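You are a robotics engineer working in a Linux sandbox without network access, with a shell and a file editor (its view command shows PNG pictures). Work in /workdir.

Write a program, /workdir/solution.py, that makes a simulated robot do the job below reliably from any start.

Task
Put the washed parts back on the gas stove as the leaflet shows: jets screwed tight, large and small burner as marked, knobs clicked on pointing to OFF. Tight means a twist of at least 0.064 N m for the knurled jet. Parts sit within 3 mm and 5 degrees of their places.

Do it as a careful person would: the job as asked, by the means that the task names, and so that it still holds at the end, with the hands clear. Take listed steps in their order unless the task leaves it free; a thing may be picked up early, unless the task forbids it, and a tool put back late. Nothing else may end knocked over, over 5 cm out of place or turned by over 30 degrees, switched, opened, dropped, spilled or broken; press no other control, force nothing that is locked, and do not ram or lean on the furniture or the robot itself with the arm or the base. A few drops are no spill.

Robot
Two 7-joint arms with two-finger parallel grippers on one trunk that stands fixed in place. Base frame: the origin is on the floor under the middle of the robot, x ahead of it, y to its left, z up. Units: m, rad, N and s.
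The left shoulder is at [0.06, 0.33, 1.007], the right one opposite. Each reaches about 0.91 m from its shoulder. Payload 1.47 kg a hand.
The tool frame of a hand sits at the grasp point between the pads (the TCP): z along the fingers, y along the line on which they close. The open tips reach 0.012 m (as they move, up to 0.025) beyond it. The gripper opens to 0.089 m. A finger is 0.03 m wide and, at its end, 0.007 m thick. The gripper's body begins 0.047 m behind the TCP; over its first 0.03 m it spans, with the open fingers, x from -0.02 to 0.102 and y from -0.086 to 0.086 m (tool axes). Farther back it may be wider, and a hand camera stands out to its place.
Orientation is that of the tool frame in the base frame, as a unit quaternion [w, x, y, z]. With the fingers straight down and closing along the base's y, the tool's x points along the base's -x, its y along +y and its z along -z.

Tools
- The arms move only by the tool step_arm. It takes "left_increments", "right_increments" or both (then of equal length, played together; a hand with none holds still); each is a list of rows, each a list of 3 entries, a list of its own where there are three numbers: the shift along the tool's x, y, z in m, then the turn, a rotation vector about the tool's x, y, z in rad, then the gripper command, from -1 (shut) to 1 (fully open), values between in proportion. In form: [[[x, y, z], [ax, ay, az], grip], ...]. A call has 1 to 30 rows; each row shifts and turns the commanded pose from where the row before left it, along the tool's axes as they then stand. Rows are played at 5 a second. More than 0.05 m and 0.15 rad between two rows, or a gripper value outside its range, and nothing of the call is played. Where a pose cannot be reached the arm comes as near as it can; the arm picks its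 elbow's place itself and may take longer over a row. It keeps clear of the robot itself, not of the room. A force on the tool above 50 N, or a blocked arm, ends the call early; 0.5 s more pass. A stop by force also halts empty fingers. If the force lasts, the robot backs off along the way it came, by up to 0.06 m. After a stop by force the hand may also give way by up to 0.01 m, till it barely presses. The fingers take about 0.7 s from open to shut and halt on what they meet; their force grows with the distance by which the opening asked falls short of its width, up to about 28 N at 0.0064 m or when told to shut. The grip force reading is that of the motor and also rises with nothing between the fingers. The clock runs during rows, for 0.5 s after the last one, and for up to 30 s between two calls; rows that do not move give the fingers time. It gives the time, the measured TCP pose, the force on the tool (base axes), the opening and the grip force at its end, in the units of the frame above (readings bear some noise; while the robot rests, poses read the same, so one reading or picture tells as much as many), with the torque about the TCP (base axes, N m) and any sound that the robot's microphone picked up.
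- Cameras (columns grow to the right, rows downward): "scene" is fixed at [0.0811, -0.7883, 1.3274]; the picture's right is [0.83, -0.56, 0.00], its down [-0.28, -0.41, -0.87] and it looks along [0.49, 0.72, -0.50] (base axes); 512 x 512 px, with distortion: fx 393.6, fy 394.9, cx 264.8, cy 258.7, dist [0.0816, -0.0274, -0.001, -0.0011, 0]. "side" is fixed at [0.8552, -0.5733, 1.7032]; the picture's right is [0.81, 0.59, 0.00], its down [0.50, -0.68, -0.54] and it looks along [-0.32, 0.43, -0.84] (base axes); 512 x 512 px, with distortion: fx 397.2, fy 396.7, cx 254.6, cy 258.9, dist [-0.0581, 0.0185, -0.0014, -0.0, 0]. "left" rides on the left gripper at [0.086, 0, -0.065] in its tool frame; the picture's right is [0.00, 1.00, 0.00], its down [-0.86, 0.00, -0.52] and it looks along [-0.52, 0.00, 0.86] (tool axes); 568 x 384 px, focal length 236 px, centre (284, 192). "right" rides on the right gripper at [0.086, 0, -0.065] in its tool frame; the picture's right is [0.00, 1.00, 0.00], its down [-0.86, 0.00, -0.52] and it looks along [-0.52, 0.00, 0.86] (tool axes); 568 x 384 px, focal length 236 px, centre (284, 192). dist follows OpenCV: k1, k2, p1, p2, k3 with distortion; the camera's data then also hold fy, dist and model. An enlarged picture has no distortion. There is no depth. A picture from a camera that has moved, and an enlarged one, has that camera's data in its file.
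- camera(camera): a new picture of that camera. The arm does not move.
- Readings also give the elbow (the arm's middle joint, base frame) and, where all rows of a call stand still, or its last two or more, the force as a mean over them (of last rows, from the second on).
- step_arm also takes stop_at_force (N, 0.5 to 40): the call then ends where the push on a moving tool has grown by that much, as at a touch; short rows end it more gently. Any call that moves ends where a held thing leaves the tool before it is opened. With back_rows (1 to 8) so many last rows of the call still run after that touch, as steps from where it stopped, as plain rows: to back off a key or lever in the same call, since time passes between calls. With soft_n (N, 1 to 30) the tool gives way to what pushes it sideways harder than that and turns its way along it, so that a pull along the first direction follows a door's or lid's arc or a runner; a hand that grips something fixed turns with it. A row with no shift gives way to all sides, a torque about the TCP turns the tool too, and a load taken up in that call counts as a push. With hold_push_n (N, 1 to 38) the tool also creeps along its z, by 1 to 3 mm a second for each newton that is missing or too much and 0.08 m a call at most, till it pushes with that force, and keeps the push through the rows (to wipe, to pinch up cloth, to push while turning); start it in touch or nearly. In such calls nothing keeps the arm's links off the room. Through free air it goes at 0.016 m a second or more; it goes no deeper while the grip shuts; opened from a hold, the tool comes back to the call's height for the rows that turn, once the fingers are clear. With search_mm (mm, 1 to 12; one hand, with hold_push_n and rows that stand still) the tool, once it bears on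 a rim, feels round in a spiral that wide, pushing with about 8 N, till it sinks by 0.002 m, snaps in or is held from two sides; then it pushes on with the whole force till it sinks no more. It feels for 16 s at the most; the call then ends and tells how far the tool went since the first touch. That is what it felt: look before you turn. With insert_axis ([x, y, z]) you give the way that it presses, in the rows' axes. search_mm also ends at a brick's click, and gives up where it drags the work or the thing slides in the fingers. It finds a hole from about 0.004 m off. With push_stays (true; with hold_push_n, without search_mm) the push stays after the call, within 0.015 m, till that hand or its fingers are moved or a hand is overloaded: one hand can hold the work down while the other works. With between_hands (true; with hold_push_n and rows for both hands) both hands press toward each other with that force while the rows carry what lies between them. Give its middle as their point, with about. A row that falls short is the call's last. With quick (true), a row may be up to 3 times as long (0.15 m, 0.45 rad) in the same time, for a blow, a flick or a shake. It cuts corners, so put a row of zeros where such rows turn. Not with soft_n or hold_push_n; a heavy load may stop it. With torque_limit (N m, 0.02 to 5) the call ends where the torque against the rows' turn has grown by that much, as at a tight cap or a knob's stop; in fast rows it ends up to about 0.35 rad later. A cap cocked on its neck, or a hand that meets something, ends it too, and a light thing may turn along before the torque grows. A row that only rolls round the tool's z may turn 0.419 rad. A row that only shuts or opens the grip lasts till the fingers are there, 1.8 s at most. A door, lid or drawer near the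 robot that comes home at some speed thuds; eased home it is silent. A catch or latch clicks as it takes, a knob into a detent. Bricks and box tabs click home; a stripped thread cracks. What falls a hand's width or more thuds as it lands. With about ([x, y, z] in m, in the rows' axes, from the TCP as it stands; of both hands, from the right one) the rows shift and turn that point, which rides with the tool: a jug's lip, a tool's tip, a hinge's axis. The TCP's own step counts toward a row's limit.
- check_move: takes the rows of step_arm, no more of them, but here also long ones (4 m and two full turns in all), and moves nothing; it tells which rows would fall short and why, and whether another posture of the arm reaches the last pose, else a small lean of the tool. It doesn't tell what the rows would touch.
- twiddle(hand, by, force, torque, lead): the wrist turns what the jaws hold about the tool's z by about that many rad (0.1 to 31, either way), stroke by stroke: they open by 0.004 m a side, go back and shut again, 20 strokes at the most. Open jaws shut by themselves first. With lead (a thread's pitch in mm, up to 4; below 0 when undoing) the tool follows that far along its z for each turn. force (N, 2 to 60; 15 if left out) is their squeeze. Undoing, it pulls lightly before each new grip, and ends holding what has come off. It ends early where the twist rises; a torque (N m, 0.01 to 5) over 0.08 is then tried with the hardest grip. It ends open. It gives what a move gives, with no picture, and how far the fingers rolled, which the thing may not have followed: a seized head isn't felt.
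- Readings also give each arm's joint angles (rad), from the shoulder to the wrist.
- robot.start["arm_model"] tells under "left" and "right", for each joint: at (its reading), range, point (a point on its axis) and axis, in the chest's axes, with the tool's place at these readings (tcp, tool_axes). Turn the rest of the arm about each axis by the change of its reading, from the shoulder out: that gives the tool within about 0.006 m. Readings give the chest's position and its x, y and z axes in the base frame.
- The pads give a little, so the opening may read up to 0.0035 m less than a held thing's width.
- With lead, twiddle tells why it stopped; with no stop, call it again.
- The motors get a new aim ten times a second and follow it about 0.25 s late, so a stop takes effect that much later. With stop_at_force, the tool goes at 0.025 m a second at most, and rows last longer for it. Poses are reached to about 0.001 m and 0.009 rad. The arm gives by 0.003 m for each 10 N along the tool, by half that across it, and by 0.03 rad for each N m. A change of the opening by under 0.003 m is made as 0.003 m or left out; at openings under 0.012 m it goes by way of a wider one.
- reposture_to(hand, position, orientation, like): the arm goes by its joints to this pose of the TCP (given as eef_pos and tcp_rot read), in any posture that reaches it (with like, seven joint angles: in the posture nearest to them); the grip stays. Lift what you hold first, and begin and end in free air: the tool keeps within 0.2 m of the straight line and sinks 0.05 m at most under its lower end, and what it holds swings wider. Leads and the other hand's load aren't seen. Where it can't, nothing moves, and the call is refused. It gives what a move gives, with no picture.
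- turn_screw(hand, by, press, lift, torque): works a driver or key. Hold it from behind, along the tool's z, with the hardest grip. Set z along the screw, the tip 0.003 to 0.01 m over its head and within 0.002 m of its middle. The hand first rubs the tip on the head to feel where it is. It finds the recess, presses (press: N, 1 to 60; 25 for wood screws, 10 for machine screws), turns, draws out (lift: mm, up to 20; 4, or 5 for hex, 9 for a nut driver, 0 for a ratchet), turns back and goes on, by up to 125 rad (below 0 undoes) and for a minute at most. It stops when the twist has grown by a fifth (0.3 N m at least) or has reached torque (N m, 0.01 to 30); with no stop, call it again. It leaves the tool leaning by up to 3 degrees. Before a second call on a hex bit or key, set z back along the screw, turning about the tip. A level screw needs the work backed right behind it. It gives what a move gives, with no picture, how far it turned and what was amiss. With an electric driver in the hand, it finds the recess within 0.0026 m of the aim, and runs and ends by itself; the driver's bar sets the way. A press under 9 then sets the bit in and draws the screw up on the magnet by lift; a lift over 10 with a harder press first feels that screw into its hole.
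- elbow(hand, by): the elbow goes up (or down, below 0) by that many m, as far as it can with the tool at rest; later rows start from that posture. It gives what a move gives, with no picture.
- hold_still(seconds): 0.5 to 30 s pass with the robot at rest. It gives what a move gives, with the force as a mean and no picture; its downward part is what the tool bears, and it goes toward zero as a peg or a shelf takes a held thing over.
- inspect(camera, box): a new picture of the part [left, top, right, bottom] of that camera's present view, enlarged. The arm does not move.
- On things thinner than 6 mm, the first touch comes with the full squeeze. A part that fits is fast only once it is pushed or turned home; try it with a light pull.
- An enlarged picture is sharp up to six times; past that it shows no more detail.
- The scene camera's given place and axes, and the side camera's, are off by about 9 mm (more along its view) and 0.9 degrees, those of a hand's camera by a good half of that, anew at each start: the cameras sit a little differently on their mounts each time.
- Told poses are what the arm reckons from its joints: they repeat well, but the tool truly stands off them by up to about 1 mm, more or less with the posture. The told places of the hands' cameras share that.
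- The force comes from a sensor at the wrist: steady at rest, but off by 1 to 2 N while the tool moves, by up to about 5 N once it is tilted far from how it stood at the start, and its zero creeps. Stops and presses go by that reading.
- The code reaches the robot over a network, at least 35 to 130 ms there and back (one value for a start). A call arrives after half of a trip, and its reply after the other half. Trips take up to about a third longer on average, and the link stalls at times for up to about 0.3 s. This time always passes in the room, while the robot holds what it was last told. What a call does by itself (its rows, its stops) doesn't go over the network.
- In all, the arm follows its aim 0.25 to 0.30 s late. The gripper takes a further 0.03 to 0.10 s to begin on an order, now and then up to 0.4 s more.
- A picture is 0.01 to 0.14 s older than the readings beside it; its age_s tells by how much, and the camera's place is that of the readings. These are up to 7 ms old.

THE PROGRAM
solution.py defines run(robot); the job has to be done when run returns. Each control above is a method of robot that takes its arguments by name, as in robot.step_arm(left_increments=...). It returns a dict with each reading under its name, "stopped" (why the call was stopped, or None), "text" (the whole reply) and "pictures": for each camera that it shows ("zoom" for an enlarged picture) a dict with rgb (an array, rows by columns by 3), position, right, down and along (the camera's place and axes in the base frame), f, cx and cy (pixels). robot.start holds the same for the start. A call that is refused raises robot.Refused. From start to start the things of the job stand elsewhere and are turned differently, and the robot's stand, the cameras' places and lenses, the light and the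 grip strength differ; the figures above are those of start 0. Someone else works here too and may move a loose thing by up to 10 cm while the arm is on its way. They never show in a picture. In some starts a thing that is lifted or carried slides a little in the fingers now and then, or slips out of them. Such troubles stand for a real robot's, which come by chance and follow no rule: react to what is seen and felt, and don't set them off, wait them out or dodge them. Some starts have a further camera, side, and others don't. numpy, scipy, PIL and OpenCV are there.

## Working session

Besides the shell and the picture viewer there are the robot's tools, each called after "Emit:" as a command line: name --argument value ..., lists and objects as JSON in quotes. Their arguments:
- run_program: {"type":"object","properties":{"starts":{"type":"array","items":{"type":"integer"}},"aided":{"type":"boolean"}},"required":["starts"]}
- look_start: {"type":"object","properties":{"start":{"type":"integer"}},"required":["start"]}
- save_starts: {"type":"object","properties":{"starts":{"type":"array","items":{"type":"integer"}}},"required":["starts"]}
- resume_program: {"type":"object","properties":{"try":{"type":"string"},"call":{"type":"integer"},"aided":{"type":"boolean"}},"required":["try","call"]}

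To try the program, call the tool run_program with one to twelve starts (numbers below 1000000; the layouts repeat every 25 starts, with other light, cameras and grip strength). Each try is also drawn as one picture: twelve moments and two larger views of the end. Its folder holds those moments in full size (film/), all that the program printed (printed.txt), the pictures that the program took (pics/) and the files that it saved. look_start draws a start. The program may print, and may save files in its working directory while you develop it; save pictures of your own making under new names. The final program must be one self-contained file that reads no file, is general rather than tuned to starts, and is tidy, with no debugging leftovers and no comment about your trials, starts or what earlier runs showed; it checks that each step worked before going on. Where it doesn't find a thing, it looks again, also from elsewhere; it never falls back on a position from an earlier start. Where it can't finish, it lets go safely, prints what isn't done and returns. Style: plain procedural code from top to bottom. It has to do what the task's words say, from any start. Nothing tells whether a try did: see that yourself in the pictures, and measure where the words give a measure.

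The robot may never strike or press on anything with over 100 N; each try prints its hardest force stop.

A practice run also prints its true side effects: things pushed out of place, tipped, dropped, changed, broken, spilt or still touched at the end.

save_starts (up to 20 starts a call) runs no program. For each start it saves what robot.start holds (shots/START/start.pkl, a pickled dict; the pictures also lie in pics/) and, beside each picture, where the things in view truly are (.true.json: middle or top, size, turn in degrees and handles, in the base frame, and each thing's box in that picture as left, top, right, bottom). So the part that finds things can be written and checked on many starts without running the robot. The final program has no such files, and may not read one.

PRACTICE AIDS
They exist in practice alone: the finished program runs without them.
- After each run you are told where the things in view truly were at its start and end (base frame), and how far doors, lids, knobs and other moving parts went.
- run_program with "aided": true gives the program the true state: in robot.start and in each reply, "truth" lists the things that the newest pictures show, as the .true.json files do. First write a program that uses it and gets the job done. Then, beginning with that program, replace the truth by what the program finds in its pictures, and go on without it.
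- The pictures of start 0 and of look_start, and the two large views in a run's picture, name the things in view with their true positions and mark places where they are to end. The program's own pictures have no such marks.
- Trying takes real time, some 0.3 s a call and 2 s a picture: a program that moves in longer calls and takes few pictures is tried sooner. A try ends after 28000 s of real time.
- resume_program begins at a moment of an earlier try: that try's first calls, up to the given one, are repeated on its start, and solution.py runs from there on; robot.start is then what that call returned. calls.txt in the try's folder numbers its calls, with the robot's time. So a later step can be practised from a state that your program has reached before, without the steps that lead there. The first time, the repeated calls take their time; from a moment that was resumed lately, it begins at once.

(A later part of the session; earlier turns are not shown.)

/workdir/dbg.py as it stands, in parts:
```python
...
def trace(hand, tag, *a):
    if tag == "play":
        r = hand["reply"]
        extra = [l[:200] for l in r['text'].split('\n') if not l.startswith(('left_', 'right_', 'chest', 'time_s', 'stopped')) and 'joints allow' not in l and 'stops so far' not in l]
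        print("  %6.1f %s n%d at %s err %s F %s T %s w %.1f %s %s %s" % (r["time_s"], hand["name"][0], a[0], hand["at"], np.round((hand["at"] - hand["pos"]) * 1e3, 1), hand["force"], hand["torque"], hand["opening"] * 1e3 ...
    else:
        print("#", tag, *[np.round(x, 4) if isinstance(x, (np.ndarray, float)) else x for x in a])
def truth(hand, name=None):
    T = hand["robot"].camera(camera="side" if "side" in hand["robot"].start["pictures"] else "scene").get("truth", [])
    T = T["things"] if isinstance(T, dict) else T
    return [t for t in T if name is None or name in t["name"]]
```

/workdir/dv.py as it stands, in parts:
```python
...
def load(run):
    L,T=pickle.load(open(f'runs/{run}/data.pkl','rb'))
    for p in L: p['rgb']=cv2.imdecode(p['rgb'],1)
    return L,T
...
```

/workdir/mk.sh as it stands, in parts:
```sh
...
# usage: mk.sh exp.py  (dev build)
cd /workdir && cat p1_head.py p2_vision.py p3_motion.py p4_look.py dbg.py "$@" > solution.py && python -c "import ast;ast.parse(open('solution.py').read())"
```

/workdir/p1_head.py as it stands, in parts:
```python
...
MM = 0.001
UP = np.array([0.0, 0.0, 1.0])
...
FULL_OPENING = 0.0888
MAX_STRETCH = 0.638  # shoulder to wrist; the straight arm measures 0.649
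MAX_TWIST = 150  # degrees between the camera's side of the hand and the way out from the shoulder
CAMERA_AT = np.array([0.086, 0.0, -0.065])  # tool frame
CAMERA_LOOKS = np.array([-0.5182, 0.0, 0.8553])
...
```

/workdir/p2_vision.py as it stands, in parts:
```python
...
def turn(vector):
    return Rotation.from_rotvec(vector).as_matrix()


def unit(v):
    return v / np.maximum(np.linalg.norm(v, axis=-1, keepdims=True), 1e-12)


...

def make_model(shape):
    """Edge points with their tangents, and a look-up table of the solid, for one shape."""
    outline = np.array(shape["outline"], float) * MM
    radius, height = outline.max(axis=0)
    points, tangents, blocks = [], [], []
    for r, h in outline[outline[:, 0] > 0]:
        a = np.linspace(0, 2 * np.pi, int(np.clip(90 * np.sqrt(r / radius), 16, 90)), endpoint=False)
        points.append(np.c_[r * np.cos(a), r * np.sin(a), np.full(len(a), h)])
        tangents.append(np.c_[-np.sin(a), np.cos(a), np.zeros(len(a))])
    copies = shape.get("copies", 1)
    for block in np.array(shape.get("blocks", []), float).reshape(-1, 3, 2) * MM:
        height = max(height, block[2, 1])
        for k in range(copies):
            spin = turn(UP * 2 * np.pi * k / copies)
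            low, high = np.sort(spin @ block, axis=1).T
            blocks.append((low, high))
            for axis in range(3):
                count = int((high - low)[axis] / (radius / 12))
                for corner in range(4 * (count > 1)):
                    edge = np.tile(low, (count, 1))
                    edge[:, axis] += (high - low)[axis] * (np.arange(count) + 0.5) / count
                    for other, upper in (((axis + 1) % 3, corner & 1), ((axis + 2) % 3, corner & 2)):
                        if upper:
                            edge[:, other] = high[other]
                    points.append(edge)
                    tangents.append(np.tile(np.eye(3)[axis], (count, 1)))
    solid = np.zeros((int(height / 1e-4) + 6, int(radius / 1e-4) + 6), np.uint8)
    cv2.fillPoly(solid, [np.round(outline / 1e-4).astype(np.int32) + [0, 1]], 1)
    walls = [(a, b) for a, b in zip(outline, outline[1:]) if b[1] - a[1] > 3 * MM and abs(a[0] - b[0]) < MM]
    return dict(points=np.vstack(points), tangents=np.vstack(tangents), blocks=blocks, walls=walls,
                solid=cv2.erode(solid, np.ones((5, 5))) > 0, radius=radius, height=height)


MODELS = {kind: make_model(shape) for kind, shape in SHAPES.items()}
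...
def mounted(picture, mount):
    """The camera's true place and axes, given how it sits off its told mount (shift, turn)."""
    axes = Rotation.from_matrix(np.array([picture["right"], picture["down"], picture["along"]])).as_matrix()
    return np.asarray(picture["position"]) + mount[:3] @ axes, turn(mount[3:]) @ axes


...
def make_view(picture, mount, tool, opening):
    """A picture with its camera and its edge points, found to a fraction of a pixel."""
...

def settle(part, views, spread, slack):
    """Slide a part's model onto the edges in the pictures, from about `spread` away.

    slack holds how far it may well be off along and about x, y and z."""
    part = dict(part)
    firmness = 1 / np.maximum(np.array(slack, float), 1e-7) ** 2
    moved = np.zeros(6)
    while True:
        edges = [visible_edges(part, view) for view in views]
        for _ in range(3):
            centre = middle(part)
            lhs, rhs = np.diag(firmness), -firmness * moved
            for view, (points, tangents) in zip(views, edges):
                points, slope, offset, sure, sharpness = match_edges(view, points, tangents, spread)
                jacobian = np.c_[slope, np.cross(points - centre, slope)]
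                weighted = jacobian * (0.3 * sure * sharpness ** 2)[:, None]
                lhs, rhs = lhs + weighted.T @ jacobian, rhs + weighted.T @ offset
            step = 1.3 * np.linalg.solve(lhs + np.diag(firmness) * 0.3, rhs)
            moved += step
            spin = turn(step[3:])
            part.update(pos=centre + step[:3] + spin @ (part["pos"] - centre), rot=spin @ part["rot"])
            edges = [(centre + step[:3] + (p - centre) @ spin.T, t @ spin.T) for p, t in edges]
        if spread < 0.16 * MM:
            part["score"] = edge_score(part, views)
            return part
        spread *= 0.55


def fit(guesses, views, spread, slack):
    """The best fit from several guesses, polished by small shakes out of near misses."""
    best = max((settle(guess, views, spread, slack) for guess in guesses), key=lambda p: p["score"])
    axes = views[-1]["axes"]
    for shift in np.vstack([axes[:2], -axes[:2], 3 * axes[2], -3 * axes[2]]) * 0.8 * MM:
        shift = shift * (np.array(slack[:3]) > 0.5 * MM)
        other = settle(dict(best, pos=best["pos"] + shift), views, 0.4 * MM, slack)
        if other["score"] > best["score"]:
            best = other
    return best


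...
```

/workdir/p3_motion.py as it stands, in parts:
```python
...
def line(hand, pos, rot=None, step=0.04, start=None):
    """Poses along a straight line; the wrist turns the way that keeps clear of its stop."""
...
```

```bash
cd /workdir && python - <<'E'
import cv2,json,numpy as np,tr,glob
ims=[]
for n in range(12):
    f=sorted(glob.glob(f'shots/{n}/pics/*side.png'))[0];j=json.load(open(f[:-4]+'.json'));im=cv2.imread(f)
    c=np.array([t for t in tr.truth(n) if 'stove' in t['name']][0]['centre'])
    u,v=np.meshgrid(np.arange(480),np.arange(280))
    P=np.dstack([c[0]+0.42-v*0.0025,c[1]+0.6-u*0.0025,u*0+0.745])
    A=np.array([j['right'],j['down'],j['along']]);d=(P-j['position'])@A.T
    xy=d[...,:2]/d[...,2:];r2=(xy**2).sum(-1,keepdims=True);k=j.get('dist',[0,0])
    xy=xy*(1+k[0]*r2+k[1]*r2**2)*j['f']+[j['cx'],j['cy']]
    o=cv2.remap(im,xy.astype(np.float32),None,cv2.INTER_LINEAR)
    for y in(-0.4,-0.3,0.3,0.4): cv2.line(o,(int((0.6-y)/0.0025),0),(int((0.6-y)/0.0025),110),(255,0,255),1)
    cv2.line(o,(0,int((0.42-0.155)/0.0025)),(480,int((0.42-0.155)/0.0025)),(255,0,255),1)
    ims.append(o)
cv2.imwrite('pics/m.png',np.vstack([np.hstack(ims[i:i+3]) for i in range(0,12,3)]))
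E
```

```text
(no output)
```

View /workdir/pics/m.png

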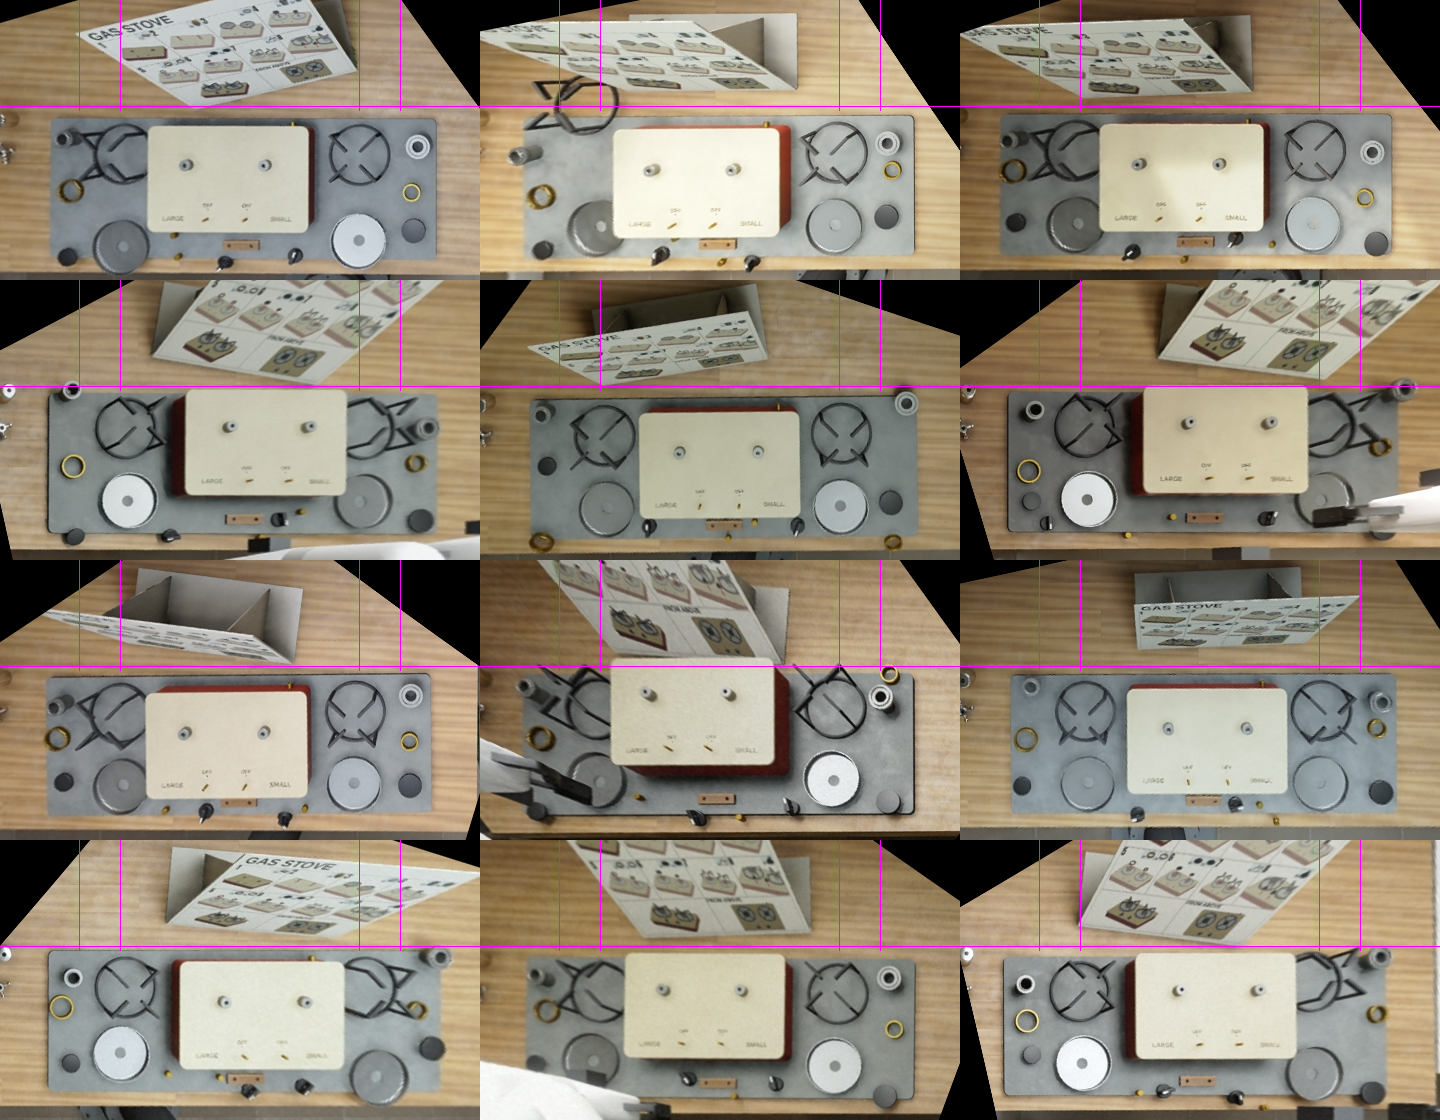

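```bash
cd /workdir && python - <<'E'
s=open('p2_vision.py').read()
# solid cloud for the height map
s=s.replace('''    points, tangents, blocks = [], [], []
    for r, h in outline''','''    points, tangents, blocks, cloud = [], [], [], []
    for first, second in zip(outline, np.roll(outline, 1, axis=0)):
        for r, h in np.linspace(first, second, int(np.linalg.norm(first - second) / (3 * MM)) + 1, endpoint=False):
            a = np.linspace(0, 2 * np.pi, int(r / (0.5 * MM)) + 12, endpoint=False)
            cloud.append(np.c_[r * np.cos(a), r * np.sin(a), np.full(len(a), h)])
    for r, h in outline''')
s=s.replace('''            blocks.append((low, high))
''','''            blocks.append((low, high))
            cloud.append(lattice(low, high, 3 * MM))
''')
s=s.replace('''blocks=blocks, walls=walls,
                solid=cv2.erode(solid, np.ones((5, 5))) > 0, radius=radius, height=height)''','''blocks=blocks, walls=walls,
                cloud=np.vstack(cloud), solid=cv2.erode(solid, np.ones((5, 5))) > 0, radius=radius, height=height)''')
s=s.replace('''def make_model(shape):''','''def lattice(low, high, step):
    """Points that fill a box, its faces included."""
    ticks = [np.linspace(a, b, int(np.ceil(abs(b - a) / step - 1e-6)) + 1) for a, b in zip(low, high)]
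    return np.stack(np.meshgrid(*ticks), axis=-1).reshape(-1, 3)


def make_model(shape):''')
s=s.replace('''def settle(part, views, spread, slack):
    """Slide a part's model onto the edges in the pictures, from about `spread` away.

    slack holds how far it may well be off along and about x, y and z."""
    part = dict(part)
    firmness = 1 / np.maximum(np.array(slack, float), 1e-7) ** 2
''','''def settle(part, views, spread, slack, frame=np.eye(3)):
    """Slide a part's model onto the edges in the pictures, from about `spread` away.

    slack holds how far it may well be off along and about the frame's x, y and z."""
    part = dict(part)
    both = np.kron(np.eye(2), frame)
    firmness = both / np.maximum(np.array(slack, float), 1e-6) ** 2 @ both.T
''')
s=s.replace("lhs, rhs = np.diag(firmness), -firmness * moved","lhs, rhs = firmness, -firmness @ moved")
s=s.replace("np.linalg.solve(lhs + np.diag(firmness) * 0.3, rhs)","np.linalg.solve(lhs + 0.3 * firmness, rhs)")
s=s.replace('''def fit(guesses, views, spread, slack):''','''def fit(guesses, views, spread, slack, frame=np.eye(3)):''')
s=s.replace("settle(guess, views, spread, slack) for","settle(guess, views, spread, slack, frame) for")
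s=s.replace('''        shift = shift * (np.array(slack[:3]) > 0.5 * MM)
        other = settle(dict(best, pos=best["pos"] + shift), views, 0.4 * MM, slack)''','''        shift = frame @ (shift @ frame * (np.array(slack[:3]) > 0.5 * MM))
        other = settle(dict(best, pos=best["pos"] + shift), views, 0.4 * MM, slack, frame)''')
open('p2_vision.py','w').write(s)

s=open('p1_head.py').read()
s+='''
# The stove, in its own frame: the origin lies on its top between the burners, x points to its back.
WORKTOP_GUESS = 0.74  # where the search for the stove begins; the height is then measured
TABLE, MAT = -0.068, -0.058
POSTS = [(0, 0.09, 0), (0, -0.09, 0)]
STEMS = [(-0.126, 0.046, 0), (-0.126, -0.046, 0)]
LABELS = [(-0.13, 0.13, 0), (-0.13, -0.13, 0)]
# Flat things round it as (x0, x1, y0, y1, top): mat, jet holder, gas inlet and the stove's body.
SLABS = [(-0.244, 0.106, -0.485, 0.485, MAT), (-0.222, -0.196, -0.042, 0.042, MAT + 0.006),
         (0.08, 0.1, -0.16, -0.11, -0.015), (-0.159, 0.081, -0.19, 0.19, 0.0)]
LEAFLET = (0.125, 0.33)  # it stands behind this x, within this y to either side
STOPOVERS = [(-0.125, 0.165), (-0.125, -0.165), (-0.11, 0.12), (-0.11, -0.12), (-0.08, 0.0)]

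STOCK = {"support": 2, "dish": 2, "large base": 1, "small base": 1, "large ring": 1, "small ring": 1, "large cap": 1,
         "small cap": 1, "knob": 2, "jet": 2}

# How each part is held (mm, degrees): the band of heights that the pads should cover, how low a finger may reach,
# the tilts of the tool against the part's axis, and where the pads sit (along the tool's x and y) if off the axis.
GRIPS = dict(
    jet=dict(band=(6, 16), lowest=4.2, tilts=(0, 10, 20, 30, -10, 80, 85, 170, 180, -170), width=15),
    dish=dict(band=(7, 13), lowest=5.5, tilts=(0,), width=5, off=[(0, 66), (0, -66)]),
    base=dict(band=(25, 30), lowest=10, tilts=(0, 10, 20, 30, 40, -10)),
    ring=dict(band=(2, 10), lowest=1.5, tilts=(0, 10, 17, 24, 30, -10)),
    cap=dict(band=(6, 10.5), lowest=1.5, tilts=(0, 10, 17, 24, 30, -10)),
    support=dict(band=(56, 64), lowest=44, tilts=(0, 10, 20, 30), width=7, off=[(-45, 0)]),
    knob=dict(band=(16, 21.5), lowest=15.5, tilts=(0,), width=10),
)

# How each part sits on the stove (mm): the piece it goes on or round, the height of its underside over the stove's
# top, and how far above that place it first meets the piece.
SEATS = dict(jet=("post", 11.3, 3), dish=("post", 0, 26), base=("post", 3, 23), ring=("base", 33, 4), cap=("ring", 38.3, 6),
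             support=("dish", -1, 52), knob=("stem", 3, 13))
'''
open('p1_head.py','w').write(s)
E
cat > p3_motion.py <<'E'


# ---------------------------------------------------------------- arm motion

class Trouble(Exception):
    """A step did not work out."""


def tool_rot(heading, tilt):
    """Fingers down with the camera's side toward the heading, then the tips swung that way by the tilt (degrees)."""
    return turn(UP * np.radians(heading)) @ np.diag([1.0, -1.0, -1.0]) @ turn([0, np.radians(tilt), 0])


def heading_of(rot):
    return np.degrees(np.arctan2(rot[0, 1], -rot[1, 1]))


def wrapped(angle):
    return (angle + 180) % 360 - 180


def outward(hand, point):
    """The heading from the hand's shoulder to a point."""
    return np.degrees(np.arctan2(point[1] - hand["shoulder"][1], point[0] - hand["shoulder"][0]))


def dot(a, b):
    return (a * b).sum(axis=-1, keepdims=True)


def posture(hand, pos, rot):
    """For tool poses: the distance from shoulder to wrist, and the wrist's swivel, bend and twist in degrees."""
    z = rot[..., 2]
    flange = pos - 0.2467 * z - hand["shoulder"]
    forearm = flange
    stretch = np.linalg.norm(flange - 0.076 * unit(flange - dot(flange, z) * z), axis=-1)
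    for _ in range(3):
        ahead = unit(forearm - dot(forearm, z) * z)
        wrist = flange - 0.076 * ahead
        span = np.linalg.norm(wrist, axis=-1, keepdims=True)
        dip = np.arccos(np.clip((0.0347 + span ** 2) / (0.7024 * span), -1, 1)) + 0.2225
        dip -= np.arcsin(wrist[..., 2:] / span)
        out = unit(wrist * [1, 1, 0])
        forearm, under = out * np.cos(dip) - UP * np.sin(dip), -out * np.sin(dip) - UP * np.cos(dip)
    swivel = np.arctan2(dot(z, np.cross(UP, out)), dot(z, under))
    bend = np.arccos(np.clip(dot(z, forearm), -1, 1))
    twist = np.arctan2(dot(ahead, rot[..., 1]), dot(ahead, rot[..., 0]))
    return (stretch, *np.degrees([swivel, bend, twist])[..., 0])


def strain(hand, pos, rot):
    """How awkward tool poses are for the arm: about 0 when easy, infinite when out of its reach."""
    stretch, swivel, bend, twist = posture(hand, pos, rot)
    cost = (np.maximum(stretch - 0.6, 0) / 0.06) ** 2 + (np.maximum(35 - bend, 0) / 20) ** 2
    cost += (twist / 150) ** 2 + (swivel / 130) ** 2
    within = (stretch > 0.24) & (stretch < MAX_STRETCH) & (bend > 15) & (abs(swivel) < 125) & (abs(twist) < MAX_TWIST)
    return np.where(within, cost, np.inf)


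def within_reach(hand, pos, rot):
    """The position, drawn in toward the shoulder if the arm would fall short of it."""
    inward = unit((hand["shoulder"] - pos) * [1, 1, 0])
    for _ in range(100):
        if posture(hand, pos, rot)[0] < MAX_STRETCH + 0.003:
            break
        pos = pos + 3 * MM * inward
    return pos


def read(hand, reply):
    """Take over the readings of a reply."""
    name = hand["name"]
    w, x, y, z = reply[name + "_tcp_rot"]
    hand.update(at=np.array(reply[name + "_eef_pos"], float), axes=Rotation.from_quat([x, y, z, w]).as_matrix(),
                opening=reply[name + "_width"], force=np.array(reply[name + "_wrist_force"], float),
                torque=np.array(reply[name + "_wrist_torque"], float), joints=reply[name + "_joint angles"],
                reply=reply)


def resync(hand, share=1.0):
    """Draw the pose that the hand is believed to be told toward the one that it reads."""
    error = Rotation.from_matrix(hand["axes"] @ hand["rot"].T).as_rotvec()
    hand["pos"] = hand["pos"] + share * (hand["at"] - hand["pos"])
    hand["rot"] = turn(share * error) @ hand["rot"]


def grip_for(opening):
    return float(np.clip(2 * opening / FULL_OPENING - 1, -1, 1))


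def play(hand, poses, **options):
    """Take the hand through closely spaced poses. Returns False if it was stopped or fell short."""
    for first in range(0, len(poses), 30):
        rows, start = [], hand["pos"]
        for pos, rot in poses[first:first + 30]:
            rows.append([(hand["rot"].T @ (pos - hand["pos"])).tolist(),
                         Rotation.from_matrix(hand["rot"].T @ rot).as_rotvec().tolist(), hand["grip"]])
            hand["pos"], hand["rot"] = np.array(pos, float), rot
        reply = hand["robot"].step_arm(**{hand["name"] + "_increments": rows}, **options)
        read(hand, reply)
        trace(hand, "play", len(rows), options)
        if reply["stopped"] or "out of reach" in reply["text"]:
            way = unit(hand["pos"] - start)
            on_line = start + way * ((hand["at"] - start) @ way)
            told = hand["rot"]
            resync(hand)
            if "stop_at_force" in options and np.linalg.norm(on_line - hand["at"]) < 3 * MM:
                hand["pos"], hand["rot"] = on_line, told
            return False
    return True


def line(hand, pos, rot=None, step=0.04, start=None):
    """Poses along a straight line; the wrist turns the way that keeps clear of its stop."""
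    pos0, rot0 = start or (hand["pos"], hand["rot"])
    rot = rot0 if rot is None else rot
    twist0 = wrapped(heading_of(rot0) - outward(hand, pos0))
    if np.allclose(rot0, hand["rot"]):
        twist0 += 360 * np.round((hand["side"] * np.degrees(hand["joints"][6]) - twist0) / 360)
    sweep = outward(hand, pos) + wrapped(heading_of(rot) - outward(hand, pos)) - outward(hand, pos0) - twist0
    spin = UP * np.radians(0 if rot is rot0 else sweep)
    rest = Rotation.from_matrix((turn(spin) @ rot0).T @ rot).as_rotvec()
    count = int(max(np.linalg.norm(pos - pos0) / step, (np.linalg.norm(spin) + np.linalg.norm(rest)) / 0.145)) + 1
    return [(pos0 + (pos - pos0) * t, turn(spin * t) @ rot0 @ turn(rest * t)) for t in np.arange(1, count + 1) / count]


def move(hand, *stations, step=0.04):
    """Move through free air by way of (position, rotation) stations, and come to rest."""
    poses = []
    for pos, rot in stations:
        poses += line(hand, np.array(pos, float), rot, step, poses[-1] if poses else None)
        poses.append(poses[-1])
    if not play(hand, poses + poses[-1:] * 2):
        raise Trouble("the %s arm was stopped on its way" % hand["name"])
    if np.linalg.norm(hand["at"] - hand["pos"]) > 1.5 * MM:
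        resync(hand, 0.5)


def feel(hand, pos, force, step):
    """Move in a straight line until something pushes back. Returns whether it got there."""
    return play(hand, line(hand, np.array(pos, float), step=step), stop_at_force=force)


def set_jaws(hand, opening):
    """Open the jaws that wide, or with 0 shut them on what lies between."""
    hand["grip"] = grip_for(opening)
    play(hand, [(hand["pos"], hand["rot"])] * 2)


def photograph(hand, point, radius):
    """An enlarged view of what lies within the radius of a point, through the hand's camera."""
    rot = hand["axes"]
    told = dict(position=hand["at"] + rot @ CAMERA_AT, right=rot[:, 1], along=rot @ CAMERA_LOOKS,
                down=np.cross(rot @ CAMERA_LOOKS, rot[:, 1]))
    eye, axes = mounted(told, hand["mount"])
    local = axes @ (point - eye)
    rows, cols = hand["lens"]["rgb"].shape[:2]
    scale = hand["lens"]["f"] / max(local[2], 0.03)
    half = np.clip(radius * scale * np.linalg.norm(local) / max(local[2], 0.03), rows / 12, rows / 2)
    half = np.array([half * cols / rows, half])
    centre = np.clip(local[:2] * scale + [hand["lens"]["cx"], hand["lens"]["cy"]], half, [cols, rows] - half)
    box = np.clip(np.rint(np.r_[centre - half, centre + half]), 0, [cols, rows, cols, rows])
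    picture = hand["robot"].inspect(camera=hand["name"], box=[int(n) for n in box])["pictures"]["zoom"]
    return make_view(picture, hand["mount"], (hand["at"], rot), hand["opening"])


def aimed(point, rot, distance):
    """The TCP position at which the hand's camera looks at the point from that distance."""
    return point - rot @ (CAMERA_AT + CAMERA_LOOKS * distance)


def make_hand(robot, name):
    start = robot.start
    shoulder = np.array(start["chest position"]) + start["arm_model"][name]["point"][1]
    hand = dict(robot=robot, name=name, side=1 if name == "left" else -1, shoulder=shoulder, grip=1.0,
                mount=np.zeros(6), lens=start["pictures"][name], holds=None)
    read(hand, start)
    hand.update(pos=hand["at"], rot=hand["axes"])
    return hand
E
python - <<'E'
import pickle,numpy as np
exec(open('/workdir/p1_head.py').read());exec(open('/workdir/p2_vision.py').read());exec(open('/workdir/p3_motion.py').read())
for n in (0,9,8):
    s=pickle.load(open(f'/workdir/shots/{n}/start.pkl','rb'))
    class R: start=s
    for nm in('left','right'):
        h=make_hand(R,nm);print(np.round(posture(h,h['at'],h['axes']),3),np.degrees(h['joints']).round(0))
for d,t,tw in((0.38,0,0),(0.5,25,0),(0.5,25,70),(0.6,25,0),(0.77,25,0),(0.77,30,45),(0.5,85,70)):
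    p=h['shoulder']*[1,1,0]+[d,0,0.82];print(d,t,tw,np.round(posture(h,p,tool_rot(tw,t)),3),strain(h,p,tool_rot(tw,t)))
print({k:len(m['cloud']) for k,m in MODELS.items()})
E
```

```text
[   0.409    0.      85.928 -170.231] [  33.  -33.  -16.  125.   -9.   87. -161.]
[4.55000e-01 3.20000e-02 8.53350e+01 1.46467e+02] [  59.  -21.  -20.  114.   -7.   86. -139.]
[   0.383    0.      71.354 -174.596] [  55.  -31.  -41.  130.  -21.   75. -156.]
[  0.476   0.     74.211 148.446] [  26.   -3.    5.  109.    0.   74. -149.]
[ 4.10000e-01  1.12000e-01  7.59560e+01 -1.61115e+02] [  83.  -36.  -49.  123.  -27.   83. -136.]
[  0.446   0.     74.479 154.042] [  84.  -19.  -51.  116.  -15.   76. -141.]
0.38 0 0 [ 0.31  0.   35.27  0.  ] 0.0
0.5 25 0 [0.327 0.    1.097 0.   ] inf
0.5 25 70 [  0.4    39.979  39.976 107.291] 0.6061855154121061
0.6 25 0 [0.427 0.    9.194 0.   ] inf
0.77 25 0 [ 0.597  0.    31.514  0.   ] 0.030377824736019764
0.77 30 45 [ 0.616 31.886 46.516 68.445] 0.34000610519052304
0.5 85 70 [  0.428  79.808  89.007 154.273] inf
{'post': 593, 'stem': 241, 'jet': 380, 'dish': 4815, 'large base': 1886, 'small base': 1470, 'large ring': 966, 'small ring': 756, 'large cap': 1228, 'small cap': 922, 'support': 4374, 'knob': 1048}
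```

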